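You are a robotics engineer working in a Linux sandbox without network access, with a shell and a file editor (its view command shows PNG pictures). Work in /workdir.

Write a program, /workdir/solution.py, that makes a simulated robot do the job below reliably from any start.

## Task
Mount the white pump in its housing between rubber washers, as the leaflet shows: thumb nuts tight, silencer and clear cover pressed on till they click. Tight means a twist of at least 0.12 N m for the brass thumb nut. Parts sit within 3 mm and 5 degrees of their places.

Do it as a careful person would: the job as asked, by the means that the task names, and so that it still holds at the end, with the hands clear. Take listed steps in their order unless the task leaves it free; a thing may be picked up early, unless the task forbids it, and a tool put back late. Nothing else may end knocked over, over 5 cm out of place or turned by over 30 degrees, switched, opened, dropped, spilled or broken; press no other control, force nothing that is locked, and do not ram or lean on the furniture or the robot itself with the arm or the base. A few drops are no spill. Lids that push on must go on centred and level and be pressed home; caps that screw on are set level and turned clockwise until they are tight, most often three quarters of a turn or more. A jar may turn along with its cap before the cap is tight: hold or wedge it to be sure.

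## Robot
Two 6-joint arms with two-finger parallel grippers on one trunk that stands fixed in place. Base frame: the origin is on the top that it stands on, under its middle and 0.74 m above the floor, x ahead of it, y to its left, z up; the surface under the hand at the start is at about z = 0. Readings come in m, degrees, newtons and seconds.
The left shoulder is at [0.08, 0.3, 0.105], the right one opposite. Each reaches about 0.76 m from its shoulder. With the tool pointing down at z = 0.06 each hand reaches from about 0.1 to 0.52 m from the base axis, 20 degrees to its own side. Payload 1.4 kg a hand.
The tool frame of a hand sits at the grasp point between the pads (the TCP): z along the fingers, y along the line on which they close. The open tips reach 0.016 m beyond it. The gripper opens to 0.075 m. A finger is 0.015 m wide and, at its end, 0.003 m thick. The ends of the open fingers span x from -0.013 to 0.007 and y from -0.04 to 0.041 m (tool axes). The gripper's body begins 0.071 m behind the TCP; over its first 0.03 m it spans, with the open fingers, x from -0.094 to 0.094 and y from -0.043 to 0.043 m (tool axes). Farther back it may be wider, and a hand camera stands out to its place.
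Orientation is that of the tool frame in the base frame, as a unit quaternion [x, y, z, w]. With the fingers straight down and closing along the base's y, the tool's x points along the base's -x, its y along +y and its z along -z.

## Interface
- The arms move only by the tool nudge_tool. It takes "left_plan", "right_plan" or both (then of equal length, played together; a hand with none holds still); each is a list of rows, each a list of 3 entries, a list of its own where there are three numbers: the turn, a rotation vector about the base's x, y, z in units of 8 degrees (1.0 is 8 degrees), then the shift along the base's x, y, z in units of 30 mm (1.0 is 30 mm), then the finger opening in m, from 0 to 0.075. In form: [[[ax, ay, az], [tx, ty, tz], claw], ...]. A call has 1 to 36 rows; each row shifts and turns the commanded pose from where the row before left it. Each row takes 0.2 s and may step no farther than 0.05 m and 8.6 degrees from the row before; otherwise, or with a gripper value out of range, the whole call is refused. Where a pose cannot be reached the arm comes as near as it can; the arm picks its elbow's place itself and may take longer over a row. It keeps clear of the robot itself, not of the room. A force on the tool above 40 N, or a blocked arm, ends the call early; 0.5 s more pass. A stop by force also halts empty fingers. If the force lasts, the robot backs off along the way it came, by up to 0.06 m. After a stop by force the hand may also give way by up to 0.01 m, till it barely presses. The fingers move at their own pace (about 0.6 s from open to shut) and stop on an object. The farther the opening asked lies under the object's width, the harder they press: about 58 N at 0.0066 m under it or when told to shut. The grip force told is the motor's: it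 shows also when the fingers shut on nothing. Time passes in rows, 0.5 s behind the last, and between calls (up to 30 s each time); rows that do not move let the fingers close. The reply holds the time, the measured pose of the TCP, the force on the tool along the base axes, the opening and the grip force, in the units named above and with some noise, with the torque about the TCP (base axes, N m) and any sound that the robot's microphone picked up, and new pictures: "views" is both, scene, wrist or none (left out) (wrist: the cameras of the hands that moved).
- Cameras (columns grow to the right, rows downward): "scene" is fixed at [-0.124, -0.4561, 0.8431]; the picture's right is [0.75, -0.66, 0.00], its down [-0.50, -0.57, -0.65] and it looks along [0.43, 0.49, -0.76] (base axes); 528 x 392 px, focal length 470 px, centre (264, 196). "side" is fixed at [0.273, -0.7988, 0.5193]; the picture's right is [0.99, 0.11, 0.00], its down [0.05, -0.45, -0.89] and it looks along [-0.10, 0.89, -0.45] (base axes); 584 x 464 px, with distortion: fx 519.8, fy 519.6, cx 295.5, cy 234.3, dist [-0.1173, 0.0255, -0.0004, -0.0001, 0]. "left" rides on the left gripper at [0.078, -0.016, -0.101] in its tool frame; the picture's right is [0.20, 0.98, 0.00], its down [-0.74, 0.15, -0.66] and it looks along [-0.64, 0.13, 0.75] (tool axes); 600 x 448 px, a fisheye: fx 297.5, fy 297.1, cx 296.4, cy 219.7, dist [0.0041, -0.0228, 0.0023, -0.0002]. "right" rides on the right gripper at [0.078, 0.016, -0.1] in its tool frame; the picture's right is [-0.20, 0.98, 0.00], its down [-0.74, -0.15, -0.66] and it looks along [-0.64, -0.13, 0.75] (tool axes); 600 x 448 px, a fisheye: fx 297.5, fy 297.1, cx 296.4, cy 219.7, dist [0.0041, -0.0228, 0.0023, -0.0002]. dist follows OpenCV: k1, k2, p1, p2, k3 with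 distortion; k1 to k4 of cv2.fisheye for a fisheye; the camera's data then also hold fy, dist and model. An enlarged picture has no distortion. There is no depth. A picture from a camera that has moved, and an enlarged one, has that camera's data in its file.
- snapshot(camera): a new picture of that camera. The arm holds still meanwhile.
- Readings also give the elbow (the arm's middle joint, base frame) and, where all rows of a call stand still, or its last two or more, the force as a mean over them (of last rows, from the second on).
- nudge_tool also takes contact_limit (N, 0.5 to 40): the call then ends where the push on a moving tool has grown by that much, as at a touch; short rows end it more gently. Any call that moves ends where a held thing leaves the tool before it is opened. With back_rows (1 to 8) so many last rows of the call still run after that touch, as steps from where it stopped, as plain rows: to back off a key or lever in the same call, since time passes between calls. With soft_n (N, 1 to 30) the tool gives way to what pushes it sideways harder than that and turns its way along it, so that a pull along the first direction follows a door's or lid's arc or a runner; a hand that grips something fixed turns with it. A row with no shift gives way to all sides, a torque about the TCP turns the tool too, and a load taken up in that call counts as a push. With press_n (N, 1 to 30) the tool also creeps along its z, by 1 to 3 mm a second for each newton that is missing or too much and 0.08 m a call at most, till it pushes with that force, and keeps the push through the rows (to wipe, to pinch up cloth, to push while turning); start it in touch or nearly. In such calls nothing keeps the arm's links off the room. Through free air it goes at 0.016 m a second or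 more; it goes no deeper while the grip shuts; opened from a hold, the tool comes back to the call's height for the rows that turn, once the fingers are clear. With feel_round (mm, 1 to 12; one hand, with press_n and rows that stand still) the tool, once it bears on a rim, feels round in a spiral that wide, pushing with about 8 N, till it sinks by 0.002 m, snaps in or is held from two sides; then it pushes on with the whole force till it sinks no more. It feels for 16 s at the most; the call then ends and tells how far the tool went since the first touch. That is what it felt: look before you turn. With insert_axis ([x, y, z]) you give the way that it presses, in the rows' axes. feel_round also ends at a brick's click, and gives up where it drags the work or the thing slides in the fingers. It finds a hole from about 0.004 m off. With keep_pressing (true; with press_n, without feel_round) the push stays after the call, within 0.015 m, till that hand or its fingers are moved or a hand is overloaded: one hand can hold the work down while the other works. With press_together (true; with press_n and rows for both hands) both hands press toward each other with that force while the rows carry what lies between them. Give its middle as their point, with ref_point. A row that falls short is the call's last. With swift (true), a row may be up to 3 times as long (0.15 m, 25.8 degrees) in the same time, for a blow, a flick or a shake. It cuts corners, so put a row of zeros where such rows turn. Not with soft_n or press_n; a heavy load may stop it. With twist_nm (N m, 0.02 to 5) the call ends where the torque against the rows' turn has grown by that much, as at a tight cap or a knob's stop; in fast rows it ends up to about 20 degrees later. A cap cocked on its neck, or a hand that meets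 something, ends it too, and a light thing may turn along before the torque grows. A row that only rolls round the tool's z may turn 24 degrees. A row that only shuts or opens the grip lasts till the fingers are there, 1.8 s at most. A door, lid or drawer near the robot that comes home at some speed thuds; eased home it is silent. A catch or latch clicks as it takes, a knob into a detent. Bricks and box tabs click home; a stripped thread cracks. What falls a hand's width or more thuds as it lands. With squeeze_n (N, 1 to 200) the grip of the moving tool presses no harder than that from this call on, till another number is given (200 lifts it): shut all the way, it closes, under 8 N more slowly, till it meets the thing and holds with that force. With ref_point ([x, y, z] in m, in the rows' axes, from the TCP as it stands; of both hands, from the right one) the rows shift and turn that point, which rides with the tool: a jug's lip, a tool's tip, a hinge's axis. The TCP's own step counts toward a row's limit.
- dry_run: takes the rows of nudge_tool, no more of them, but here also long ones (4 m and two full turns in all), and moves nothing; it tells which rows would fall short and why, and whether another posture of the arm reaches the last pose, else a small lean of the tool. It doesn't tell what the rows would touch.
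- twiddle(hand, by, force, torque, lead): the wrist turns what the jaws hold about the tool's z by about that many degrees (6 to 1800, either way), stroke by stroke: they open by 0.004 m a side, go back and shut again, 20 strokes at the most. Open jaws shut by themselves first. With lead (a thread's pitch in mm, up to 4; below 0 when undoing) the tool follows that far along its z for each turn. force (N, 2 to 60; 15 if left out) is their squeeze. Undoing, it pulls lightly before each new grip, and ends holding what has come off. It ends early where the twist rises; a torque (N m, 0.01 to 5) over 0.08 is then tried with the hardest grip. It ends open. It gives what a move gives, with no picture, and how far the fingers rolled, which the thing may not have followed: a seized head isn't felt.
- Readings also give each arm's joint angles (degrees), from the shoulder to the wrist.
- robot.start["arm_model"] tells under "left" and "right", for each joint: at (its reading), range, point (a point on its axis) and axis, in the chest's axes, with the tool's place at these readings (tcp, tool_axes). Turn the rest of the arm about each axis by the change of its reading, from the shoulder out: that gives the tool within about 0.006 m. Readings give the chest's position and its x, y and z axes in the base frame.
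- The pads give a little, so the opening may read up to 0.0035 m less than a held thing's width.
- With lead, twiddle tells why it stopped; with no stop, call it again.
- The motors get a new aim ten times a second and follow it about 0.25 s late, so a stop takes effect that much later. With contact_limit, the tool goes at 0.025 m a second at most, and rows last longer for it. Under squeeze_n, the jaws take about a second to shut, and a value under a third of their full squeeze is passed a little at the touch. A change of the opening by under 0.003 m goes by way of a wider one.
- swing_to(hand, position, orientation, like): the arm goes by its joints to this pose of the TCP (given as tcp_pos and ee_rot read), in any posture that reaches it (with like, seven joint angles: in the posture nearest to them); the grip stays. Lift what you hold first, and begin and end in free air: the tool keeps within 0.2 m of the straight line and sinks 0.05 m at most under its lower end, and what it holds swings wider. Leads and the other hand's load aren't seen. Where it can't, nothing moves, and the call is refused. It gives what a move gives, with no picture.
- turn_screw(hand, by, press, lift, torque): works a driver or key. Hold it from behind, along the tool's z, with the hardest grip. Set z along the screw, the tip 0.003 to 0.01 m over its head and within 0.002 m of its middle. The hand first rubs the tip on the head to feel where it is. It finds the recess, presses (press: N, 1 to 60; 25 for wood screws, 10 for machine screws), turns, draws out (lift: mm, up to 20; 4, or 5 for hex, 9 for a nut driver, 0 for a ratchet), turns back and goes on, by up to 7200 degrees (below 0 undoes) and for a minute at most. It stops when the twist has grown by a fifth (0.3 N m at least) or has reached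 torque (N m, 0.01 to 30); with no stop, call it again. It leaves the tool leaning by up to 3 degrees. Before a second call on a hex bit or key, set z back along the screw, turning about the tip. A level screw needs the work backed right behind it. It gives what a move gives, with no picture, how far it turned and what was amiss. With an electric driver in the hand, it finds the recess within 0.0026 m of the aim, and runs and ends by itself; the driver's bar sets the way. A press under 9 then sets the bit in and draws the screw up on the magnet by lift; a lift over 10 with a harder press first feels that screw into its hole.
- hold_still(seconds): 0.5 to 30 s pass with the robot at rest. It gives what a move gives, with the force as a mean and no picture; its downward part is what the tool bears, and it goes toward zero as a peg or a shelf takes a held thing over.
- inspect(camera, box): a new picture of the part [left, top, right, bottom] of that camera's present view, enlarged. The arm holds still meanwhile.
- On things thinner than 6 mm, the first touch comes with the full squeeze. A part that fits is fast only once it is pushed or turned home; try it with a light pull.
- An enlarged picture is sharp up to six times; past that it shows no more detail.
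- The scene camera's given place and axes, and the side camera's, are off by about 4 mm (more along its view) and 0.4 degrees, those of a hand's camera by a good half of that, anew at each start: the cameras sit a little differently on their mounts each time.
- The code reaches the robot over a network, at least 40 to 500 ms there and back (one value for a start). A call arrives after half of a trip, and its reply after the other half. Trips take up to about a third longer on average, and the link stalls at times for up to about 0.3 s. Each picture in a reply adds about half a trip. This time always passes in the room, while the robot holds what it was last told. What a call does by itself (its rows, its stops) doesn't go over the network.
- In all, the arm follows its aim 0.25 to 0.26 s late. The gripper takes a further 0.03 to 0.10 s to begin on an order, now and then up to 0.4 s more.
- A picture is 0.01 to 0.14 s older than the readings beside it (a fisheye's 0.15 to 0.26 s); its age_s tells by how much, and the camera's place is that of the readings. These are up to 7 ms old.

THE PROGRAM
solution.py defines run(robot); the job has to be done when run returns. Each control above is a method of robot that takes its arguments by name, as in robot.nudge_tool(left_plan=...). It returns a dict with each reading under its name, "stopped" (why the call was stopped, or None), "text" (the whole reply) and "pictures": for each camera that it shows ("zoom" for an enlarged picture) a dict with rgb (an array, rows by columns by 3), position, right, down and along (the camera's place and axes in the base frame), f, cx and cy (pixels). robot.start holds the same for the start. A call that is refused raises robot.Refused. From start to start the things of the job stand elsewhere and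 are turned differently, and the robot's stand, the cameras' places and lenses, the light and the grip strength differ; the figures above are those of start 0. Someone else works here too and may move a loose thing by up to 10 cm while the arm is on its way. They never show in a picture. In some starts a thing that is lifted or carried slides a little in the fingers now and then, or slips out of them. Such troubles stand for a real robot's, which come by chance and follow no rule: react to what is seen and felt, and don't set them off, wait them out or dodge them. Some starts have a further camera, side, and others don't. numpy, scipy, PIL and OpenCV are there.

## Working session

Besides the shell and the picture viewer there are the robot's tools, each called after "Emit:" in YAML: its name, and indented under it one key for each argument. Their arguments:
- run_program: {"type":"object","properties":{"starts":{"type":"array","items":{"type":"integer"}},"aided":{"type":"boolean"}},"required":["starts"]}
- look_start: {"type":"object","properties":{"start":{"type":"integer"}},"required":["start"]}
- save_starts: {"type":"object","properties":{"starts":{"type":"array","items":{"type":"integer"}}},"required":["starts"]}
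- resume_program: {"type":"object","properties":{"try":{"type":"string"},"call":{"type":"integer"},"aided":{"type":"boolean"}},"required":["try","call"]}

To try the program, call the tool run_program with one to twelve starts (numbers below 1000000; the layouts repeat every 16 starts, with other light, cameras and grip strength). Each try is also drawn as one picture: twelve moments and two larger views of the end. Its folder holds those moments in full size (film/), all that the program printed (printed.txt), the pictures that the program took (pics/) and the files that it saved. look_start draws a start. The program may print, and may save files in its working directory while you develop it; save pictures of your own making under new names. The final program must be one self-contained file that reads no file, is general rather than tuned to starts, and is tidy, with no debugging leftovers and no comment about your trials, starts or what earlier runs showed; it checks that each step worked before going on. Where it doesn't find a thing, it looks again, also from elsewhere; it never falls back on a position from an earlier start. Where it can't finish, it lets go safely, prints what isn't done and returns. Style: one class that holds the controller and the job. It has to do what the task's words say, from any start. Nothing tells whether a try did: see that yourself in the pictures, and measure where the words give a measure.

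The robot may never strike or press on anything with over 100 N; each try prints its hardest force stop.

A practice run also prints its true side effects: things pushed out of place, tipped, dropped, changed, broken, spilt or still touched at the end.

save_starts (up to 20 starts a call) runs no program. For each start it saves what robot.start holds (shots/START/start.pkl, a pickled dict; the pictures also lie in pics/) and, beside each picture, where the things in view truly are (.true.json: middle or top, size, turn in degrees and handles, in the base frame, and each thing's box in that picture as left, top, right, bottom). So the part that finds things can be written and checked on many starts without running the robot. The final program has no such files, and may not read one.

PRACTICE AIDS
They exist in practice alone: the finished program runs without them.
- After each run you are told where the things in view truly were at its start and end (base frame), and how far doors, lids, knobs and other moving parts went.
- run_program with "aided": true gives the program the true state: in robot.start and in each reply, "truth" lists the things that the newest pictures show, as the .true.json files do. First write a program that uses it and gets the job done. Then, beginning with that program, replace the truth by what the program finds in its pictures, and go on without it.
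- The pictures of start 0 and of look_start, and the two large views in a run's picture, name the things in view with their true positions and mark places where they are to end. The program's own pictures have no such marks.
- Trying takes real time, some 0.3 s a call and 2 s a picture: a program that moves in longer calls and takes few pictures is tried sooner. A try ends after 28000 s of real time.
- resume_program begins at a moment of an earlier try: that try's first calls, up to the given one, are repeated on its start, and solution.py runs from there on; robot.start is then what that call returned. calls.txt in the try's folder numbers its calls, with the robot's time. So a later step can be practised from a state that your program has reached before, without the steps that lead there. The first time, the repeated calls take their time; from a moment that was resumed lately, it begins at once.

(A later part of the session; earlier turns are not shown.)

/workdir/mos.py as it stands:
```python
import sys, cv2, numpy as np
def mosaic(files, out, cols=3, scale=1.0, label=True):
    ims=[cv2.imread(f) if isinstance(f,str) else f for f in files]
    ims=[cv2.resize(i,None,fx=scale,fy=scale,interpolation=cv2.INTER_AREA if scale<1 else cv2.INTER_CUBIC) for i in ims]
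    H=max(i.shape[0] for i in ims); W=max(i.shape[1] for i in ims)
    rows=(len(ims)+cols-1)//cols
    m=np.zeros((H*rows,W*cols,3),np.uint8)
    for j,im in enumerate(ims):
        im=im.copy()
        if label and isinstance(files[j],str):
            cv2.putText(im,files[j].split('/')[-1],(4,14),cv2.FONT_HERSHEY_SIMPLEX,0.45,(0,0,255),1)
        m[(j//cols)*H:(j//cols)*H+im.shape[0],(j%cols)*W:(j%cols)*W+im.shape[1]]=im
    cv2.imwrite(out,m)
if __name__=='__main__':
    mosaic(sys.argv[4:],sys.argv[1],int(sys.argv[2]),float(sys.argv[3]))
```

```bash
cd /workdir; cat src/e_arm.py src/f_see.py
```

```text
# ---------------------------------------------------------------- the robot
TRAVEL_HEIGHT = 0.135
GEAR_PLAY = 0.12 * DEG
JOINT_MARGINS = np.radians([[2, 2, 42, 1.2, 5, 2], [2, 2, 2, 1.2, 5, 2]])
STROKE, NUT_SQUEEZE, NUT_TWIST = 115 * DEG, 38, 0.2
PINCH = MM * np.array([0.0, 0.0, 11.6])
FIXTURES = [(0, 0, 0.055, 0, 0.06), (0, 0, 0.025, 0, 1), (0.06, 0.3, 0.04, 0, 0.17), (0.06, -0.3, 0.04, 0, 0.17)]

# What the filter learns of an arm: per joint an offset, a sag, a gain and a gear play; then an offset of the tool,
# and a last small error that holds only near the posture in which it was seen.
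ARM_ERRORS = np.r_[np.radians([2, 2, 2, 2, 2, 2]), np.radians([0, 3, 3, 3, 1, 0]), np.full(6, 0.006),
                   np.radians([0.08, 0.02, 0.02, 0.04, 0.04, 0.04]), np.full(3, 0.8 * MM), np.full(3, 0.3 * DEG),
                   np.full(3, 1.0 * MM), np.full(3, 0.35 * DEG)]
USUAL_ERRORS = np.r_[np.zeros(6), np.radians([0, 2, 1, 0, 0, 0]), np.zeros(6), GEAR_PLAY, np.zeros(17)]


class Unfinished(Exception):
    """The job cannot be carried on."""


class PumpJob:
    """The controller of both arms and the steps of the job."""

    def __init__(self, robot):
        self.robot = robot
        self.errors = np.r_[np.zeros(3), USUAL_ERRORS, USUAL_ERRORS]
        self.doubt = np.diag(np.r_[0.03, 0.03, 0.1, ARM_ERRORS, ARM_ERRORS] ** 2)
        self.arms = [self.make_arm(robot.start, hand, i) for i, hand in enumerate(("right", "left"))]
        self.loose, self.mounted = [], []
        self.note(robot.start)

    # ------------------------------------------------------------ readings and the arms' true poses
    @staticmethod
    def told_pose(reply, hand):
        return frame(reply[hand + "_tcp_pos"], Rotation.from_quat(reply[hand + "_ee_rot"]).as_matrix())

    def make_arm(self, start, hand, index):
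        model, lens = start["arm_model"][hand], start["pictures"][hand]
        chest = frame(start["chest position"], np.transpose(start["chest axes"]))
        used = norm(model["axis"], axis=1) > 0.5
        axes = np.array(model["axis"])[used] @ chest[:3, :3].T
        rest = np.radians(model["at"])[used]
        mount = inv(self.told_pose(start, hand)) @ camera_pose(lens)
        return SimpleNamespace(
            hand=hand, side=2 * index - 1, used=used, rest=rest, limits=np.radians(model["range"])[used].T,
            axes=axes / norm(axes, axis=1, keepdims=True), points=carry(chest, model["point"])[used],
            rest_pose=chest @ frame(model["tcp"], Rotation.from_matrix(np.transpose(model["tool_axes"])).as_matrix()),
            states=3 + len(ARM_ERRORS) * index + np.arange(len(ARM_ERRORS)), joints=rest, seen_at=rest,
            slack=np.zeros(6), lens=lens, told_mount=mount, mount=mount, opening=0.075, held=None, parked=False)

    def note(self, reply):
        """Takes in the readings of a reply."""
        for arm in self.arms:
            arm.width, arm.grip = reply[arm.hand + "_grip_width"], reply[arm.hand + "_grasp_force"]
            joints = np.radians(reply[arm.hand + "_joint angles"])[arm.used]
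            self.note_pose(arm, self.told_pose(reply, arm.hand), joints)
        return reply

    @staticmethod
    def note_pose(arm, told, joints):
        for _ in range(2):
            pose, jacobian = forward(arm, joints)
            joints = joints + np.linalg.lstsq(jacobian, step_between(pose, told), rcond=1e-3)[0]
        arm.slack, arm.joints = np.clip(arm.slack + (joints - arm.joints) / GEAR_PLAY, -1, 1), joints

    @staticmethod
    def joint_errors(arm, joints, jacobian):
        """The matrix that takes an arm's first 24 error states to the errors of its joints."""
        return np.hstack([np.diag(cause) for cause in (np.ones(6), -jacobian[2], joints - arm.rest, -arm.slack)])

    @staticmethod
    def nearness(arm, joints):
        return np.exp(-(norm((joints - arm.seen_at) * [1, 1, 1, 1, 1, 0.5]) / 0.6) ** 2)

    def true_pose(self, arm, joints):
        errors = self.errors[arm.states]
        jacobian = forward(arm, joints)[1]
        pose = forward(arm, joints + self.joint_errors(arm, joints, jacobian) @ errors[:24])[0]
        return nudged(pose @ nudged(np.eye(4), errors[24:30]), errors[30:] * self.nearness(arm, joints)), jacobian

    def pose(self, arm):
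        return self.true_pose(arm, arm.joints)[0]

    def housing(self):
        return upright([*self.errors[:2], 0], self.errors[2])

    def solve(self, arm, goal, joints=None):
        """Joints that bring the tool to the goal, and what is left over; at a joint's limit the tool leans."""
        if joints is None:
            joints = arm.rest.copy()
            joints[0] += arm.axes[0, 2] * bearing(goal[:3, 3] - arm.points[0])
        low, high = arm.limits + JOINT_MARGINS * [[1], [-1]]
        weights = np.array([1, 1, 1, 0.03, 0.03, 0.03])
        for _ in range(25):
            pose, jacobian = self.true_pose(arm, joints)
            miss = step_between(pose, goal)
            free = np.ones(6)
            for _ in range(2):
                slopes = weights[:, None] * jacobian * free
                change = np.linalg.solve(slopes.T @ slopes + 1e-6 * np.eye(6), slopes.T @ (weights * miss))
                free = free * ~((joints <= low) & (change < 0) | (joints >= high) & (change > 0))
            joints = np.clip(joints + change / max(1, 2 * abs(change).max()), low, high)
            if abs(change).max() < 1e-4:
                break
        return joints, miss

    def reaches(self, arm, goal):
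        miss = self.solve(arm, goal)[1]
        return norm(miss[:3]) < 0.5 * MM and norm(miss[3:]) < 0.2 * DEG

    # ------------------------------------------------------------ moving
    @staticmethod
    def plan(arm, steps, openings=None):
        return {arm.hand + "_plan": [[list(step[3:] / (8 * DEG)), list(step[:3] / 0.03), float(opening)]
                                     for step, opening in zip(steps, openings or [arm.opening] * len(steps))]}

    def play(self, arm, steps, openings=None, **options):
        arm.parked = False
        return self.note(self.robot.nudge_tool(**self.plan(arm, steps, openings), **options))

    def steps_along(self, arm, path, pace, turn_pace=8 * DEG):
        """Steps of the command that lead the joints along a path, ahead by what the gears' play will take."""
        poses, slack = [forward(arm, arm.joints)[0]], arm.slack
        gears = self.errors[arm.states[18:24]].clip(0, 0.3 * DEG)
        for before, joints in zip([arm.joints] + path, path):
            slack = np.clip(slack + 2 * (joints - before) / GEAR_PLAY, -1, 1)
            poses.append(forward(arm, joints + gears * (slack - arm.slack))[0])
        steps = []
        for step in map(step_between, poses, poses[1:]):
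            count = int(np.ceil(max(norm(step[:3]) / pace, norm(step[3:]) / turn_pace, 1e-6)))
            steps += [step / count] * count
        return steps

    def drive(self, arm, path, pace=0.03, rest=1, **options):
        steps = self.steps_along(arm, path, pace) + [STILL] * rest
        for first in range(0, len(steps), 36):
            reply = self.play(arm, steps[first:first + 36], **options)
            if reply["stopped"]:
                break
        return reply

    def straight(self, arm, joints, goal):
        """The path of joints that takes the tool straight to a true pose."""
        start, path = self.true_pose(arm, joints)[0], []
        step = step_between(start, goal)
        count = int(np.ceil(max(norm(step[:3]) / 0.025, norm(step[3:]) / (7 * DEG), 1e-6)))
        for share in np.arange(1, count + 1) / count:
            joints = self.solve(arm, nudged(start, share * step), joints)[0]
            path.append(joints)
        return path

    def line(self, arm, goal, **options):
        return self.drive(arm, self.straight(arm, arm.joints, goal), **options)

    def settle(self, arm, goal, within=MM, tries=3):
        """Moves to a pose in free air and corrects, ever more gently, until the readings agree with it."""
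        for gain in (1, 0.7, 0.6, 0.6)[:tries]:
            self.line(arm, nudged(self.pose(arm), gain * step_between(self.pose(arm), goal)), pace=0.015)
            miss = step_between(self.pose(arm), goal)
            if norm(miss[:3] * [1, 1, 0.45]) < within and norm(miss[3:]) < 1.2 * DEG:
                break

    def route(self, arm, goal):
        """The path up to a safe height, across by the joints, and straight down to the goal."""
        height = TRAVEL_HEIGHT + (PARTS[arm.held.kind].tips if arm.held else 0)
        path, start = [arm.joints], self.pose(arm)
        if start[2, 3] < height - 0.01:
            path += self.straight(arm, arm.joints, raised(start, height - start[2, 3]))
            path.append(path[-1])
        end = self.solve(arm, raised(goal, max(0, height - goal[2, 3])))[0]
        count = int(np.ceil(max(abs(end - path[-1]) / np.radians([4, 4, 4, 6, 6, 7])) + 1e-6))
        for joints in np.linspace(path[-1], end, count + 1)[1:]:
            pose = self.true_pose(arm, joints)[0]
            path.append(self.solve(arm, raised(pose, max(0, height - pose[2, 3])), joints)[0])
        if goal[2, 3] < height:
            path += [path[-1]] + self.straight(arm, path[-1], goal)
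        return path[1:]

    def meets_robot(self, arm, goal):
        """Asks whether the arm would meet the robot itself on its way to a pose."""
        path = self.route(arm, goal)
        poses = [forward(arm, joints)[0] for joints in [arm.joints] + path[::-1][::1 + len(path) // 12][::-1]]
        steps = list(map(step_between, poses, poses[1:]))
        return "would meet" in self.robot.dry_run(**self.plan(arm, steps))["text"]

    def give_way(self, arm):
        for other in self.arms:
            if other is not arm and not other.parked:
                self.park(other)

    def travel(self, arm, goal, **options):
        self.give_way(arm)
        return self.drive(arm, self.route(arm, goal), **options)

    def park(self, arm):
        yaw = 30 * DEG * arm.side
        place = arm.points[0] * [1, 1, 0] + 0.25 * heading(yaw) + 0.17 * UP
        self.drive(arm, self.route(arm, frame(place, tool_axes(yaw, 10 * DEG))))
        arm.parked = True

    def set_opening(self, arm, opening, rows=3, **options):
        arm.opening = opening
        return self.play(arm, [STILL] * rows, **options)

    # ------------------------------------------------------------ seeing
    def camera(self, arm):
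        return self.pose(arm) @ arm.mount

    def zoom(self, arm, point, radius):
        """An enlarged picture, by the hand's camera, of a ball about a point."""
        centre = carry(inv(self.camera(arm)), point)
        flat = centre[:2] / max(centre[2], 0.03)
        half = radius / max(centre[2], 0.03) * np.sqrt(1 + flat @ flat)
        corners = pixels(arm.lens, np.array([[*(flat + half * np.array([u, v])), 1] for u in (-1, 1) for v in (-1, 1)]))
        size = np.array(arm.lens["rgb"].shape[1::-1])
        low = np.clip([corners[:2, 0].max(), corners[::2, 1].max()], 0, size - 60)
        high = np.clip([corners[2:, 0].min(), corners[1::2, 1].min()], low + 60, size)
        picture = self.robot.inspect(camera=arm.hand, box=[int(edge) for edge in (*low, *high)])["pictures"]["zoom"]
        self.note_pose(arm, camera_pose(picture) @ inv(arm.told_mount), arm.joints)
        return picture

    @staticmethod
    def in_the_way(arm, with_load=True):
        """What hides the scene from the hand's camera, as convex pieces in the camera's frame."""
        hulls = gripper_hulls(arm.width)
        if arm.held and with_load:
            hulls += hulls_of(arm.held.kind, arm.held.pose)[arm.held.kind == "cover":]
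        return [carry(inv(arm.mount), hull) for hull in hulls]

    def calibrate_camera(self, arm):
        """Finds how the camera sits on the hand from its picture of the open fingers."""
        outline, tool = partial(finger_outline, opening=arm.width), inv(arm.told_mount)
        shifts = shift_grid(9 * MM, 0.5 * MM)
        shift = shifts[scan_outline(edge_view(arm.lens, blur=2), outline, tool, shifts).argmax()]
        step = np.r_[tool[:3, :3].T @ shift, 0, 0, 0]
        for picture in (arm.lens, self.zoom(arm, self.pose(arm)[:3, 3], 0.062)):
            fit = fit_outline(edge_view(picture), outline, lambda step: tool @ nudged(np.eye(4), step),
                              spread(3 * MM, 0.3 * DEG), step, (4, 3, 2, 2, 1.5, 1, 1))
            step = fit.step
        if fit.score > 0.5:
            arm.mount = inv(tool @ nudged(np.eye(4), step))
        return fit.score > 0.5

    def housing_slopes(self, arm):
        """Lets the filter's local error fade with the way gone, and tells how its states move the tool against
        the housing."""
        local, keep = arm.states[30:], self.nearness(arm, arm.joints)
        self.errors[local] *= keep
        self.doubt[local] *= keep
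        self.doubt[:, local] *= keep
        self.doubt[local, local] += (1.1 - keep ** 2) * ARM_ERRORS[30:] ** 2
        arm.seen_at = arm.joints
        pose, jacobian = self.true_pose(arm, arm.joints)
        slopes = np.zeros((6, len(self.errors)))
        slopes[:, arm.states] = np.hstack([jacobian @ self.joint_errors(arm, arm.joints, jacobian),
                                           np.kron(np.eye(2), pose[:3, :3]), np.eye(6)])
        slopes[:2, :2] = -np.eye(2)
        slopes[:, 2] = -np.r_[np.cross(UP, pose[:3, 3] - self.housing()[:3, 3]), UP]
        return slopes

    def fit_housing(self, arm, picture):
        """Corrects the filter by a picture of the housing; tells whether the housing was recognised."""
        outline = partial(housing_outline, bulk=[piece for thing in self.mounted for piece in bulk_of(thing)])
        view, slopes = edge_view(picture, self.in_the_way(arm)), self.housing_slopes(arm)
        pose, housing, prior = self.pose(arm), self.housing(), slopes @ self.doubt @ slopes.T

        def pose_of(step):
            return inv(nudged(pose, step) @ arm.mount) @ housing

        fit = fit_outline(view, outline, pose_of, 4 * prior, widths=(6, 4, 3, 2, 1.5, 1, 1))
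        if fit.score < 0.45 or np.trace(prior[:3, :3]) > (8 * MM) ** 2:
            blurred, shifts = edge_view(picture, self.in_the_way(arm), 3), shift_grid(0.045, 1.5 * MM)
            scores = scan_outline(blurred, outline, pose_of(np.zeros(6)), shifts @ (pose @ arm.mount)[:3, :3])
            fits = [fit_outline(view, outline, pose_of, 4 * prior + spread(3 * MM, DEG), np.r_[-shift, 0, 0, 0],
                                (14, 12, 10, 8, 6, 4, 3, 2, 1.5, 1, 1)) for shift in peaks(shifts, scores, 5, 6 * MM)]
            fit = max(fits + [fit], key=lambda fit: fit.score)
        if fit.score < 0.4:
            return False
        gain = self.doubt @ slopes.T @ inv(prior)
        self.errors += gain @ fit.step
        self.doubt -= gain @ (prior - inv(inv(prior) + fit.information)) @ gain.T
        self.errors[arm.states[30:]] += step_between(
            self.pose(arm), self.housing() @ inv(housing) @ nudged(pose, fit.step))
        return True

    def fit_part(self, arm, picture, kind, pose, prior, search=0.0, bulk=()):
        """Fits a part near a pose in the world, after a search so far around it. Returns its pose and its score."""
        camera, blockers = self.camera(arm), self.in_the_way(arm, with_load=False)
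        view, starts = edge_view(picture, blockers), [pose]

        def outline(eye):
            rows = PARTS[kind].outline(eye)
            rows[:, 10] = unhidden(carry(pose, eye), np.c_[carry(pose, rows[:, :3]), rows[:, 3:]], bulk)[:, 10]
            return rows

        if search:
            blurred, shifts = edge_view(picture, blockers, 2.5), shift_grid(search, 0.7 * MM)
            turns = [pose @ upright(0, yaw) for yaw in (np.radians(np.arange(0, 120, 3)) if kind == "pump" else [0])]
            scores = np.array([scan_outline(blurred, outline, inv(camera) @ turned, shifts @ camera[:3, :3])
                               for turned in turns])
            found = peaks(np.c_[shifts, scores.argmax(0) * 1e-9], scores.max(0), 3, 3 * MM)
            starts = [frame(shift[:3]) @ turns[round(shift[3] * 1e9)] for shift in found]
        results = []
        for start in starts:
            fit = fit_outline(view, outline, lambda step: inv(camera) @ nudged(start, step), prior,
                              widths=(8, 6, 4, 3, 2, 1.5, 1, 1))
            results.append((nudged(start, fit.step), fit.score * min(1, fit.shown / 0.3)))
        return max(results, key=lambda result: result[1])

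    def viewpoint(self, arm, point, yaw, distance):
        """The least tilted pose within reach from which the hand's camera has a point in its free field."""
        sight = arm.mount[:3, 3] + distance * np.array([-np.sin(20 * DEG), 0, np.cos(20 * DEG)])
        for tilt in np.radians(np.arange(0, 56, 8)):
            axes = tool_axes(yaw, tilt)
            pose = frame(point - axes @ sight, axes)
            pose[2, 3] = max(pose[2, 3], TRAVEL_HEIGHT + 0.01)
            if self.reaches(arm, pose):
                return pose
        return None

    def calibrate_arm(self, arm):
        """Looks at the housing from several sides; tells whether it was recognised."""
        seen = 0
        for swing, distance in ((0, 0.26), (45, 0.22), (-45, 0.22), (0, 0.34)):
            middle = self.housing()[:3, 3] + 0.04 * UP
            pose = self.viewpoint(arm, middle, bearing(middle - arm.points[0]) + swing * DEG, distance)
            if pose is not None:
                self.travel(arm, pose)
                seen += self.fit_housing(arm, self.zoom(arm, middle, 0.11 if seen else 0.14))
        return seen >= 2
```

```bash
cd /workdir; cat src/h_pick.py src/i_job.py
```

```text
    # ------------------------------------------------------------ picking up
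    def obstacles(self, besides=None):
        housing = self.housing()
        fixed = [(0, 0, 65 * MM, 0, BOSS_TOP)] + STUD_BULK + [piece for thing in self.mounted for piece in bulk_of(thing)]
        fixed += [(x, y, 30 * MM, 0, 6 * MM) for x in (-55 * MM, 0, 55 * MM) for y in (-55 * MM, 0, 55 * MM)]
        return ([(*carry(housing, [x, y, 0])[:2], *rest) for x, y, *rest in fixed] + FIXTURES
                + [piece for thing in self.loose if thing is not besides for piece in bulk_of(thing)])

    @staticmethod
    def grip_pose(thing, yaw, tilt):
        axes = tool_axes(yaw, tilt)
        height = PARTS[thing.kind].tips + FINGER_TIP - PINCH[2] + 5 * MM * abs(np.sin(tilt))
        return frame(thing.pose[:3, 3] + height * UP - axes @ PINCH, axes)

    def seat_turn(self, arm, kind, hold, seat):
        """How a part, held so, is best turned about its seat's axis to be mounted: a cost, and the angle."""
        entry = self.housing() @ raised(seat, self.entry_height(kind) + 6 * MM - seat[2, 3])
        radial = bearing(entry[:3, 3] - arm.points[0])
        straight = radial - bearing(-(entry @ inv(hold))[:3, 0])
        turns = np.radians([0, 120, 240]) if kind == "pump" else straight + np.radians(np.arange(-105, 106, 15))
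        for angle in sorted(turns, key=lambda angle: abs(wrapped(angle - straight))):
            if self.reaches(arm, entry @ upright(0, angle) @ inv(hold)):
                return abs(wrapped(angle - straight)) / DEG / 15, angle
        return np.inf, straight

    def entry_height(self, kind):
        """The height that a part's foot must clear on its way to its seat."""
        return max([STUD_TOP, (kind == "silencer") * (BOSS_TOP + 9 * MM + NIPPLE_TOP)] + [thing.pose[2, 3] + PARTS[thing.kind].height for thing in self.mounted
                                 if kind in ("silencer", "cover")])

    def plan_grip(self, thing, seat, failed=()):
        """The hand, yaw and tilt that suit both the pick and the mounting, other than those that failed."""
        obstacles, points = self.obstacles(thing), gripper_points(PARTS[thing.kind].opening)
        choices = []
        for arm in self.arms:
            offset = (thing.pose[:3, 3] - arm.points[0])[:2]
            for swing in range(-105, 106, 15):
                yaw = bearing(offset) + swing * DEG
                repeat = sum(15 * np.cos(yaw - other) ** 2 for other in failed)
                choices += [(10 * norm(offset) + abs(swing) / 15 + abs(tilt) + repeat, arm, yaw, tilt * DEG)
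                            for tilt in (0, 2, 4, 7, 10, 14, 18, 24, 30, -8, -16, -24, -32) if norm(offset) < 0.62]
        best, at_seat = (np.inf, None), {}
        for cost, arm, yaw, tilt in sorted(choices, key=lambda choice: choice[0]):
            if cost >= best[0]:
                break
            grip = self.grip_pose(thing, yaw, tilt)
            room = min(clearance(carry(raised(grip, lift), points), obstacles) for lift in (0, 0.02, 0.04))
            eye = carry(raised(grip, 0.04), arm.mount[:3, 3])
            rim = thing.pose[:3, 3] + PARTS[thing.kind].width / 2 * heading(np.arange(6.0))
            hidden = 1 - unhidden(eye, edge_rows(rim, UP, UP), obstacles)[:, 10].mean()
            cost += 2 * max(0, 8 - room / MM) + 30 * (room < 2 * MM) + 20 * hidden
            key = (arm.hand, tilt, yaw if thing.kind == "pump" else 0)
            if cost + at_seat.get(key, 0) < best[0] and self.reaches(arm, raised(grip, 5 * MM)):
                if key not in at_seat:
                    at_seat[key] = self.seat_turn(arm, thing.kind, inv(grip) @ thing.pose, seat)[0]
                best = min(best, (cost + at_seat[key], (arm, yaw, tilt)), key=lambda choice: choice[0])
        return best[1]

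    def inspect_loose(self, arm, thing, search):
        """Measures a loose part's place anew; tells whether it is there."""
        shape = PARTS[thing.kind]
        picture = self.zoom(arm, thing.pose[:3, 3] + UP * shape.height / 2, 1.2 * shape.radius + search + 4 * MM)
        prior = spread([2 * MM, 2 * MM, 3 * MM if search > 5 * MM else MM], [DEG, DEG, 3 * DEG])
        pose, score = self.fit_part(arm, picture, thing.kind, thing.pose, prior, search)
        if score > 0.4:
            thing.pose = pose
        return score > 0.4

    def pick(self, arm, thing, yaw, tilt):
        """Picks a part up and measures how it sits in the hand; tells whether it is held."""
        shape = PARTS[thing.kind]
        arm.opening = shape.opening
        self.travel(arm, raised(self.grip_pose(thing, yaw, tilt), shape.height - shape.tips + 0.025))
        if not self.inspect_loose(arm, thing, 0.016):
            return False
        self.settle(arm, raised(self.grip_pose(thing, yaw, tilt), shape.height - shape.tips + 4 * MM), 2 * MM)
        if not self.inspect_loose(arm, thing, 3 * MM):
            return False
        self.settle(arm, self.grip_pose(thing, yaw, tilt))
        self.set_opening(arm, 0.0, 5, squeeze_n=shape.squeeze)
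        hold = inv(self.pose(arm)) @ thing.pose
        hold[1, 3] -= carry(hold, UP * shape.tips)[1]
        arm.held = SimpleNamespace(kind=thing.kind, pose=hold)
        self.line(arm, raised(self.pose(arm), 0.03), pace=0.008)
        self.loose = [other for other in self.loose if other is not thing]
        picture = self.zoom(arm, carry(self.pose(arm) @ hold, UP * shape.height / 2), 1.2 * shape.radius + 5 * MM)
        return self.fit_held(arm, picture, spread([0.8 * MM, 0.5 * MM, 0.6 * MM], [0.7 * DEG, 1.5 * DEG, 2 * DEG]))

    def fit_held(self, arm, picture, prior):
        """Measures how the part sits in the hand, given the prior in the tool's frame; tells whether it is seen."""
        pose = self.pose(arm)
        axes = np.kron(np.eye(2), pose[:3, :3])
        found, score = self.fit_part(arm, picture, arm.held.kind, pose @ arm.held.pose, axes @ prior @ axes.T)
        if score > 0.35:
            arm.held.pose = inv(pose) @ found
        return score > 0.35

    # ------------------------------------------------------------ mounting
    def tool_for(self, arm, target):
        """The tool's pose that puts the held part's foot at a target (housing frame), leaning it only if need be."""
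        target = self.housing() @ target
        lean = self.solve(arm, target @ inv(arm.held.pose))[1][3:]
        return nudged(target, np.r_[0, 0, 0, -lean]) @ inv(arm.held.pose)

    def held_pose(self, arm):
        return inv(self.housing()) @ self.pose(arm) @ arm.held.pose

    def look_at_housing(self, arm):
        middle = 0.7 * carry(self.housing(), 0.05 * UP) + 0.3 * self.pose(arm)[:3, 3]
        picture = self.zoom(arm, middle, 0.085)
        return picture if self.fit_housing(arm, picture) else None

    def line_up(self, arm, seat, within):
        """Steers the held part to just above the way to its seat; tells whether it got there."""
        above = raised(seat, self.entry_height(arm.held.kind) + 3.5 * MM - seat[2, 3])
        for attempt in range(7):
            picture = self.look_at_housing(arm)
            if picture is None:
                return False
            self.fit_held(arm, picture, spread([0.3 * MM, 0.3 * MM, 0.2 * MM], [0.2 * DEG, 0.3 * DEG, 0.5 * DEG]))
            miss = step_between(self.held_pose(arm), above)
            if attempt and norm(miss[:2]) < within * (1 + 0.1 * attempt):
                return True
            self.settle(arm, self.tool_for(arm, above), within)
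        return True

    # ------------------------------------------------------------ tightening
    def swing_path(self, arm, pinch, yaws):
        """Joints that swing the hand about an upright axis through the pinch, leaning it only where they must."""
        path, joints = [], None
        for yaw in yaws:
            axes = tool_axes(yaw, 0)
            for _ in range(2):
                joints, miss = self.solve(arm, frame(pinch - axes @ PINCH, axes), joints)
                axes = turn(-miss[3:]) @ axes
            path.append(joints)
        return path

    def stroke(self, arm, seat):
        """Swings the open hand back, grips the nut and turns it clockwise; tells whether its twist ended that."""
        pinch = carry(self.housing(), seat[:3, 3]) + UP * (5 * MM + FINGER_TIP - PINCH[2])
        ahead = bearing(pinch - arm.points[0])
        swing = wrapped(bearing(-self.pose(arm)[:3, 0]) - ahead)
        back = self.swing_path(arm, pinch, ahead + np.linspace(swing, STROKE, 2 + int((STROKE - swing) / 0.42))[1:])
        self.play(arm, self.steps_along(arm, back, 0.03, 25 * DEG) + [STILL], swift=True)
        start = self.true_pose(arm, back[-1])[0]
        if norm(step_between(self.pose(arm), start)[:3]) > 2 * MM:
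            self.settle(arm, start, 1.5 * MM)
        forth = self.swing_path(arm, pinch, ahead + np.linspace(STROKE, -STROKE, 11)[1:])
        steps = [STILL] + self.steps_along(arm, forth, 0.03, 25 * DEG)
        reply = self.play(arm, steps + [STILL], [0] * len(steps) + [arm.opening], swift=True, twist_nm=NUT_TWIST,
                          squeeze_n=NUT_SQUEEZE)
        if reply["stopped"]:
            self.set_opening(arm, arm.opening, 2)
        return "torque" in (reply["stopped"] or "")
```

```bash
cd /workdir; cat devkit.py xlib.py xnut.py t12.py
```

```text
import pickle, time, traceback, os
np.set_printoptions(linewidth=200, suppress=True, precision=2)
def _pack(r):
    d={k:v for k,v in r.items() if k!='pictures'}
    d['pictures']={c:{**p,'rgb':cv2.imencode('.png',p['rgb'])[1]} for c,p in r.get('pictures',{}).items()}
    return d
def _unpack(r):
    return {**r,'pictures':{c:{**p,'rgb':cv2.imdecode(p['rgb'],1)} for c,p in r['pictures'].items()}}
class Recorder:
    def __init__(s,robot): s._r=robot; s.start=robot.start; s.Refused=robot.Refused; s.log=[('start',{},_pack(robot.start))]; s.pics=0
    def __getattr__(s,name):
        def call(**kw):
            try: r=getattr(s._r,name)(**kw)
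            except s.Refused as e: s.log.append((name,kw,str(e))); print('REFUSED',name,e); raise
            s.log.append((name,kw,_pack(r))); s.pics+=len(r.get('pictures',{}))
            if r.get('stopped'): print(f'  #{len(s.log)-1} {name} stopped:',r['stopped'])
            for line in r.get('text','').split('\n'):
                if line and not line.startswith(('left_','right_','chest','t:','stopped')) and 'joints allow' not in line and name not in('inspect','snapshot') and 'every row' not in line: print(f'  #{len(s.log)-1} TEXT',line[:150])
            return r
        return call
    def save(s): pickle.dump(s.log,open('log.pkl','wb'))
class EndOfLog(BaseException): pass
class Replay:
    class Refused(Exception): pass
    def __init__(s,path,stop=None): s.L=pickle.load(open(path,'rb')); s.start=_unpack(s.L[0][2]); s.log=[0]; s.stop=stop or len(s.L); s.pics=0
    def __getattr__(s,name):
        def call(**kw):
            i=len(s.log)
            if i>=s.stop or s.L[i][0]!=name: raise EndOfLog(i)
            s.log.append(0)
            if isinstance(s.L[i][2],str): raise s.Refused(s.L[i][2])
            return _unpack(s.L[i][2])
        return call
    def save(s): pass
def overlay(view,outline,pose,size=400,text=''):
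    sp=drawn(view,outline,pose)[1]
    if not len(sp): sp=np.array([[0,0],[600,600.]])
    lo,hi=sp.min(0).clip(0,600),sp.max(0).clip(0,600); c=(lo+hi)/2; w=max((hi-lo).max()*.62,20); sc=size/2/w
    M=np.array([[sc,0,size/2-c[0]*sc],[0,sc,size/2-c[1]*sc]])
    im=cv2.warpAffine((255*(view['rgb'][:,:,::-1]/255.)**.7).astype(np.uint8),M,(size,size),flags=cv2.INTER_CUBIC)
    for u,fr in zip(np.clip(sp*sc+M[:,2],-999,9999),sample(view['free'],sp)): cv2.circle(im,tuple(np.round(u*16).astype(int)),12,(0,0,255) if fr>.5 else (255,128,0),-1,cv2.LINE_AA,4)
    cv2.putText(im,text,(3,13),0,.45,(0,255,0),1,cv2.LINE_AA); return im
FITS=[]; _fit=fit_outline
def fit_outline(view,outline,pose_of,*a,**k):
    f=_fit(view,outline,pose_of,*a,**k); FITS.append((f.score,view,outline,pose_of(f.step),f)); return f
def mm(v): return np.round(np.asarray(v)*1000,1)
def st(s): return f'{mm(s[:3])}mm {np.round(np.degrees(s[3:]),1)}deg'
class Dev(PumpJob):
    out='.'
    base=0
    def n(self): return self.base+len(self.robot.log)-1
    def dump(self,tag=''):
        d={k:v for k,v in self.__dict__.items() if k!='robot'}; d['base']=self.n(); pickle.dump(d,open(f'{self.out}/state_{self.n():04d}.pkl','wb')); print(f'#{self.n()} STATE',tag)
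    @classmethod
    def load(cls,robot,run,call):
        import glob
        j=cls.__new__(cls); j.__dict__.update(pickle.load(open(glob.glob(f'/workdir/runs/{run}*/state_{call:04d}.pkl')[0],'rb'))); j.robot=robot
        if 'right_tcp_pos' in robot.start: j.note(robot.start)
        return j
    def shot(self,tag):
        if FITS:
            sc,v,o,T,f=max(FITS,key=lambda x:x[0]); os.makedirs(self.out+'/fit',exist_ok=True)
            cv2.imwrite(f'{self.out}/fit/{self.n():04d}_{tag}.jpg',overlay(v,o,T,text=f'{self.n()} {tag} {sc:.2f} {f.shown:.2f}')); k=len(FITS); FITS.clear(); return f'{sc:.2f}/{f.shown:.2f}'+(f' x{k}' if k>1 else '')
    def calibrate_camera(self,arm):
        r=super().calibrate_camera(arm); del FITS[:-1]; print(f'#{self.n()} mount',arm.hand,self.shot('fingers'),st(step_between(arm.told_mount,arm.mount))); return r
    def fit_housing(self,arm,picture):
        a=inv(self.housing())@self.pose(arm); r=super().fit_housing(arm,picture)
        print(f'#{self.n()} housing',arm.hand,self.shot('housing'),st(step_between(a,inv(self.housing())@self.pose(arm))),'' if r else 'FAILED'); return r
    def fit_part(self,arm,picture,kind,pose,*a,**k):
        r=super().fit_part(arm,picture,kind,pose,*a,**k); print(f'#{self.n()} {kind}',self.shot(kind),'at',mm(r[0][:3,3]),'moved',st(step_between(pose,r[0]))); return r
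    def settle(self,arm,goal,*a,**k):
        n=self.n(); super().settle(arm,goal,*a,**k); print(f'#{self.n()} settle x{self.n()-n}',st(step_between(goal,self.pose(arm))))
def run(robot):
    rec=robot if isinstance(robot,Replay) else Recorder(robot); t=time.time()
    try: main(rec)
    except Exception: traceback.print_exc(); print(traceback.format_exc())
    finally: rec.save(); print('calls',len(rec.log),'pics',rec.pics,'real',round(time.time()-t),'cpu',round(time.process_time()))
def truth_things(start):
    KIND={'thick rubber washer':'washer','white pump':'pump','brass thumb nut':'nut','clear pump cover':'cover','black pump housing':'housing'}
    return [SimpleNamespace(kind=KIND.get(t['name'],'silencer' if 'silencer' in t['name'] else t['name']),pose=upright([*t['centre'][:2],t['foot_top_z'][0]])) for t in start['truth']]
def report(j,arm,tag,seat,r):
    p=j.held_pose(arm); print(f'#{j.n()}',tag,st(step_between(seat,p)),'F',r[arm.hand+'_ft_force'],'w',arm.width,arm.grip)
def prepare(robot,start):
    import sys; sys.path.insert(0,'/workdir'); import truth
    T=[SimpleNamespace(kind=k,pose=upright([*p[:2],t['foot_top_z'][0]])) for k,p,t in truth.things(start)]
    j=Dev(robot); H=[t for t in T if t.kind=='housing'][0]
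    j.errors[:2]=H.pose[:2,3]; j.doubt[0,0]=j.doubt[1,1]=.002**2; j.loose=[t for t in T if t.kind in PARTS]
    for arm in j.arms: j.calibrate_camera(arm)
    for arm in j.arms: j.calibrate_arm(arm); print(j.errors[:3]*1000,np.degrees(j.errors[arm.states[:24]]))
    return j
def grab(j,kind,seat):
    thing=min([t for t in j.loose if t.kind==kind],key=lambda t:gap(t.pose,j.housing()))
    arm,yaw,tilt=j.plan_grip(thing,seat); print('==',kind,arm.hand,'yaw',yaw/DEG,'tilt',tilt/DEG)
    ok=j.pick(arm,thing,yaw,tilt)
    if kind=='pump':
        arm.held
    print('pick',ok,arm.width,arm.grip,st(step_between(frame((0,0,0),np.diag([-1.,1,-1])),arm.held.pose)) if arm.held else None)
    return arm
def bring(j,arm,seat,within=.9*MM):
    kind=arm.held.kind
    seat=seat@upright(0,j.seat_turn(arm,kind,arm.held.pose,seat)[1]); top=j.entry_height(kind)
    j.travel(arm,j.tool_for(arm,raised(seat,top+.014-seat[2,3])))
    print('line up',j.line_up(arm,seat,within),st(step_between(seat,j.held_pose(arm))))
    return seat
def put(j,kind,seat):
    arm=grab(j,kind,seat); seat=bring(j,arm,seat,.9*MM if kind=='washer' else .7*MM)
    r=j.line(arm,j.tool_for(arm,raised(seat,-.001)),pace=.003); report(j,arm,'down',seat,r)
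    j.set_opening(arm,PARTS[kind].opening); arm.held=None
    j.line(arm,raised(j.pose(arm),.035),pace=.01)
    j.mounted.append(SimpleNamespace(kind=kind,pose=seat))
NUT_SEAT=BOSS_TOP+.018+PUMP_PLATE
def nut_look(j,arm,seat,z):
    pic=j.look_at_housing(arm); p,s=j.fit_part(arm,pic,'nut',j.housing()@raised(seat,z-seat[2,3]),spread([MM,MM,3*MM],2*DEG))
    T=[(t['centre'],t['yaw'],t['tilt']) for t in j.robot.log[-1][2].get('truth',[]) if ('nut' in t['name'] or 'housing' in t['name']) and t['centre'][2]>.05]
    p=inv(j.housing())@p; print('   nut seen',round(s,2),st(step_between(seat,p)),T); return p[2,3]
def where(j,arm,seat,tag,r):
    p=inv(j.housing())@j.pose(arm); tip=carry(p,[0,0,FINGER_TIP])-seat[:3,3]
    print(f'#{j.n()} t{r["t"]}',tag,'tip',mm(tip),'lean',np.round(np.degrees(p[:2,2]),1),'J',np.round(np.degrees(arm.joints),1),'yaw',round(bearing(-p[:3,0])/DEG,1),'F',r[arm.hand+'_ft_force'],'T',r[arm.hand+'_ft_torque'],'w',arm.width,arm.grip)
def around(j,arm,seat,yaws,tips=.005):
    pinch=carry(j.housing(),seat[:3,3])+UP*(tips+FINGER_TIP-PINCH[2]); path=[]; joints=None
    for yaw in yaws:
        axes=tool_axes(yaw,0)
        for _ in range(2):
            joints,miss=j.solve(arm,frame(pinch-axes@PINCH,axes),joints); axes=turn(-miss[3:])@axes
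        path.append(joints)
    return path
def yaw_of(j,arm): return bearing(-j.pose(arm)[:3,0])
import pickle,sys,time,glob,build,truth
exec(build.source()); exec(open('devkit.py').read())
def cases():
    for n in (3,13):
        for name,kw,r in pickle.load(open(f'runs/008_start{n}/log.pkl','rb')):
            if isinstance(r,dict) and 'camera' in r: yield n,list(_unpack(r)['pictures'].values())[0],r['camera'],r['blockers']
    for n in range(16):
        s=pickle.load(open(f'shots/{n}/start.pkl','rb'))
        for h in('left','right'):
            p=s['pictures'][h]; m=inv(PumpJob.told_pose(s,h))@camera_pose(p)
            yield n,p,camera_pose(p),[carry(inv(m),x) for x in gripper_hulls(.075)]
stats={k:[[],[],0] for k in LOOKS}; ims=[]
_sc=spot_contrast
def spot_contrast(*a):
    global C; C=_sc(*a); return C
for n,p,cam,bl in cases():
    T=truth.things(n); H=[q for k,q,t in T if k=='housing'][0]; free=free_field(p,bl,6); im=p['rgb'][:,:,::-1].copy(); t0=time.time()
    for kind in LOOKS:
        cyl=FIXTURES+([] if kind=='housing' else [(H[0],H[1],.1,0,.01),(H[0],H[1],.075,0,.07)])
        L=likely_places(p,free,cam,cyl,kind); P=np.array([q*[1,1,0] for k,q,t in T if k==kind])
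        for q in L:
            c=C.ravel()[norm(TABLE.reshape(-1,3)-q,axis=1).argmin()]; ok=norm(P-q,axis=1).min()<.04
            stats[kind][ok].append(round(float(c),2)); u=pixels(p,carry(inv(cam),q+UP*LOOKS[kind][0])).astype(int)
            cv2.circle(im,tuple(u),10,(0,255,0) if ok else (0,0,255),1); cv2.putText(im,f'{kind[0]}{c:.1f}',tuple(u+[10,0]),0,.5,(0,160,0) if ok else (0,0,255),2)
        vis=in_sight(p,free_field(p,bl,25),cam,P+UP*LOOKS[kind][0],cyl,50*DEG)[0]
        for q in P[vis]:
            if not L or norm(np.array(L)-q,axis=1).min()>.04: stats[kind][2]+=1; print('miss',len(ims),n,kind,q)
    ims.append(im)
print(time.time()-t0)
for k,(f,t,m) in stats.items(): print(k,'true',sorted(t)[:14],len(t),'false',sorted(f)[::-1][:14],len(f),'missed',m)
import mos; mos.mosaic(ims[:16],'tmp/m.png',4,.62); mos.mosaic(ims[16:32],'tmp/m2.png',4,.62)
```

```bash
cd /workdir; sed -i 's/stats\[kind\]\[ok\]/stats[kind][int(ok)]/' t12.py; python t12.py 2>&1 | tail -40; cat truth.py mos.py rp.py; python truth.py | head -60
```

```text
miss 0 3 cover [ 0.43 -0.21  0.  ]
miss 8 13 housing [ 0.32 -0.22  0.  ]
miss 22 4 cover [ 0.36 -0.23  0.  ]
0.7258708477020264
nut true [0.22, 0.3, 0.3, 0.4, 0.49, 0.55, 0.63, 0.65, 0.71, 0.76, 0.78, 0.87, 0.91, 1.0] 17 false [1.53, 1.49, 1.24, 1.02, 1.02, 1.0, 0.99, 0.92, 0.92, 0.84, 0.79, 0.63, 0.56, 0.54] 44 missed 0
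silencer true [1.0, 1.11, 1.13, 1.17, 1.2] 5 false [1.86, 1.62, 1.55, 1.19, 1.1, 1.02, 0.91, 0.87, 0.71, 0.7, 0.68, 0.63, 0.54, 0.53] 20 missed 0
washer true [0.51, 0.61, 0.64, 0.68, 0.69, 0.69, 0.73, 0.77, 0.79, 0.79, 0.8, 0.8, 0.84, 0.85] 28 false [1.26, 1.22, 1.19, 1.18, 1.17, 1.16, 1.16, 1.15, 1.11, 1.09, 1.04, 1.02, 1.02, 1.01] 229 missed 0
cover true [0.26, 0.27, 0.35, 0.44, 0.46, 0.47, 0.51, 0.52, 0.53, 0.55, 0.55, 0.56, 0.59, 0.62] 19 false [0.79, 0.77, 0.76, 0.76, 0.75, 0.75, 0.74, 0.74, 0.74, 0.73, 0.72, 0.72, 0.7, 0.7] 107 missed 2
pump true [0.26, 0.29, 0.29, 0.29, 0.32, 0.33, 0.37, 0.37, 0.38, 0.41, 0.41, 0.43, 0.43, 0.47] 43 false [0.81, 0.8, 0.79, 0.79, 0.77, 0.76, 0.76, 0.75, 0.75, 0.73, 0.72, 0.72, 0.72, 0.72] 183 missed 0
housing true [1.15, 1.28, 1.3, 1.32, 1.37, 1.45, 1.47] 7 false [1.61, 1.55, 1.55, 1.4, 1.37, 1.27, 1.22, 1.22, 1.2, 0.96, 0.92, 0.87, 0.8, 0.78] 26 missed 1
import json,glob,numpy as np
KIND={'thick rubber washer':'washer','white pump':'pump','brass thumb nut':'nut','clear pump cover':'cover','black pump housing':'housing','yellow washer carrier':'carrier'}
def things(n):
    out=[]
    for f in glob.glob(f'/workdir/shots/{n%16}/pics/*.true.json'):
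        j=json.load(open(f)); j=j if isinstance(j,list) else j.get('things',j)
        for t in j:
            k=KIND.get(t['name'],'silencer' if 'silencer' in t['name'] else t['name']); p=np.array(t.get('middle',t.get('centre',t.get('top'))))
            if not any(k==o[0] and np.linalg.norm(p-o[1])<.003 for o in out): out.append((k,p,t))
    return out
if __name__=='__main__':
    print(open(glob.glob('shots/0/pics/*scene.true.json')[0]).read()[:900])
    for n in range(16):
        T=things(n); print(n,' | '.join(k[:3]+' '+' '.join('%d,%d'%tuple(o[1][:2]*1000) for o in T if o[0]==k) for k in('housing','leaflet','carrier','pump','nut','silencer','cover')),len([o for o in T if o[0]=='washer']))
    print([o[2] for o in T if o[0]=='leaflet'])
import sys, cv2, numpy as np
def mosaic(files, out, cols=3, scale=1.0, label=True):
    ims=[cv2.imread(f) if isinstance(f,str) else f for f in files]
    ims=[cv2.resize(i,None,fx=scale,fy=scale,interpolation=cv2.INTER_AREA if scale<1 else cv2.INTER_CUBIC) for i in ims]
    H=max(i.shape[0] for i in ims); W=max(i.shape[1] for i in ims)
    rows=(len(ims)+cols-1)//cols
    m=np.zeros((H*rows,W*cols,3),np.uint8)
    for j,im in enumerate(ims):
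        im=im.copy()
        if label and isinstance(files[j],str):
            cv2.putText(im,files[j].split('/')[-1],(4,14),cv2.FONT_HERSHEY_SIMPLEX,0.45,(0,0,255),1)
        m[(j//cols)*H:(j//cols)*H+im.shape[0],(j%cols)*W:(j%cols)*W+im.shape[1]]=im
    cv2.imwrite(out,m)
if __name__=='__main__':
    mosaic(sys.argv[4:],sys.argv[1],int(sys.argv[2]),float(sys.argv[3]))
"""rp.py RUN [stop] [own]: replays a run's log through the run's own solution.py (or the current one if 'cur')"""
import sys,glob,os
def load_run(run,cur=False):
    d=glob.glob(f'/workdir/runs/{run}*')[0]; ns={'__name__':'sol'}
    exec(compile(open('/workdir/solution.py' if cur else d+'/solution.py').read(),'solution.py','exec'),ns); ns['Dev'].out='/workdir/tmp'
    return d,ns
def replay(d,ns,stop=None):
    try: ns['run'](ns['Replay'](d+'/log.pkl',stop))
    except ns['EndOfLog'] as e: print('end of log',e)
if __name__=='__main__':
    d,ns=load_run(sys.argv[1],'cur' in sys.argv); replay(d,ns,int(sys.argv[2]) if len(sys.argv)>2 and sys.argv[2].isdigit() else None)
{"time_s": 0.0, "things": [{"name": "thick rubber washer", "centre": [0.292, 0.201, 0.01], "size": [0.019, 0.019, 0.009], "yaw": -112.0, "tilt": 0, "foot_top_z": [0.005, 0.014], "box": [206, 179, 214, 187]}, {"name": "thick rubber washer", "centre": [0.276, 0.162, 0.01], "size": [0.019, 0.019, 0.009], "yaw": -112.0, "tilt": 0, "foot_top_z": [0.005, 0.014], "box": [210, 191, 219, 200]}, {"name": "thick rubber washer", "centre": [0.26, 0.123, 0.01], "size": [0.019, 0.019, 0.009], "yaw": -112.0, "tilt": 0, "foot_top_z": [0.005, 0.014], "box": [215, 204, 223, 213]}, {"name": "thick rubber washer", "centre": [0.331, 0.185, 0.01], "size": [0.019, 0.019, 0.009], "yaw": -112.0, "tilt": 0, "foot_top_z": [0.005, 0.014], "box": [223, 175, 231, 183]},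 {"name": "thick rubber washer", "centre": [0.314, 0.146, 0.01], "size": [0.019, 0.019, 0.009], "yaw": -112.0, "tilt": 0, "foot_top_z": [0.005, 0.014],
0 hou 320,-20 | lea 614,-20 | car 295,154 | pum 443,236 | nut 148,-51 189,-220 172,-174 | sil 148,-232 | cov 377,-216 6
1 hou 320,-20 | lea 617,-37 | car 222,210 | pum 389,264 | nut 170,-119 327,-136 242,-185 | sil 124,-181 | cov 355,-240 6
2 hou 320,-20 | lea 614,-20 | car 307,152 | pum 442,198 | nut 371,-150 197,-107 223,-203 | sil 183,-252 | cov 414,-275 6
3 hou 320,-20 | lea 619,-41 | car 233,203 | pum 414,151 | nut 276,-169 119,-171 195,-220 | sil 144,-337 | cov 435,-214 6
4 hou 320,-20 | lea 606,-14 | car 262,141 | pum 390,133 | nut 328,-122 214,-226 179,-174 | sil 356,-357 | cov 363,-228 6
5 hou 320,-70 | lea 618,-66 | car 189,134 | pum 401,85 | nut 195,-195 210,-279 263,-198 | sil 232,-410 | cov 382,-293 6
6 hou 320,-70 | lea 614,-70 | car 190,135 | pum 336,149 | nut 135,-125 203,-263 269,-203 | sil 251,-267 | cov 386,-267 6
7 hou 320,-20 | lea 596,-56 | car 175,100 | pum 350,157 | nut 164,-159 172,-88 205,-226 | sil 328,-332 | cov 356,-205 6
8 hou 320,-120 | lea 614,-120 | car 200,86 | pum 383,31 | nut 321,-310 158,-266 190,-380 | sil 384,-428 | cov 420,-296 6
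9 hou 320,-20 | lea 614,-20 | car 184,149 | pum 421,196 | nut 188,-50 262,-147 191,-218 | sil 388,-372 | cov 377,-250 6
10 hou 320,-20 | lea 608,-101 | car 213,155 | pum 410,164 | nut 167,-30 269,-128 147,-155 | sil 224,-296 | cov 384,-202 6
11 hou 320,30 | lea 614,30 | car 198,192 | pum 369,322 | nut 173,-95 192,-151 309,-215 | sil 265,-174 | cov 433,-225 6
12 hou 320,-120 | lea 615,-51 | car 255,55 | pum 413,24 | nut 287,-229 200,-215 266,-289 | sil 127,-377 | cov 410,-298 6
13 hou 320,-220 | lea 618,-279 | car 169,-61 | pum 395,-18 | nut 203,-329 195,-447 201,-515 | sil 114,-421 | cov 372,-500 6
14 hou 320,-20 | lea 600,-99 | car 233,156 | pum 538,185 | nut 193,-104 165,-153 244,-193 | sil 146,-262 | cov 382,-257 6
15 hou 320,-120 | lea 614,-120 | car 215,104 | pum 345,54 | nut 165,-103 250,-254 244,-327 | sil 251,-436 | cov 386,-310 6
[{'name': 'leaflet', 'centre': [0.614, -0.12, 0.133], 'size': [0.42, 0.193, 0.265], 'yaw': -90.0, 'tilt': 0, 'foot_top_z': [0.0, 0.265], 'box': [426, 146, 538, 359]}]
```

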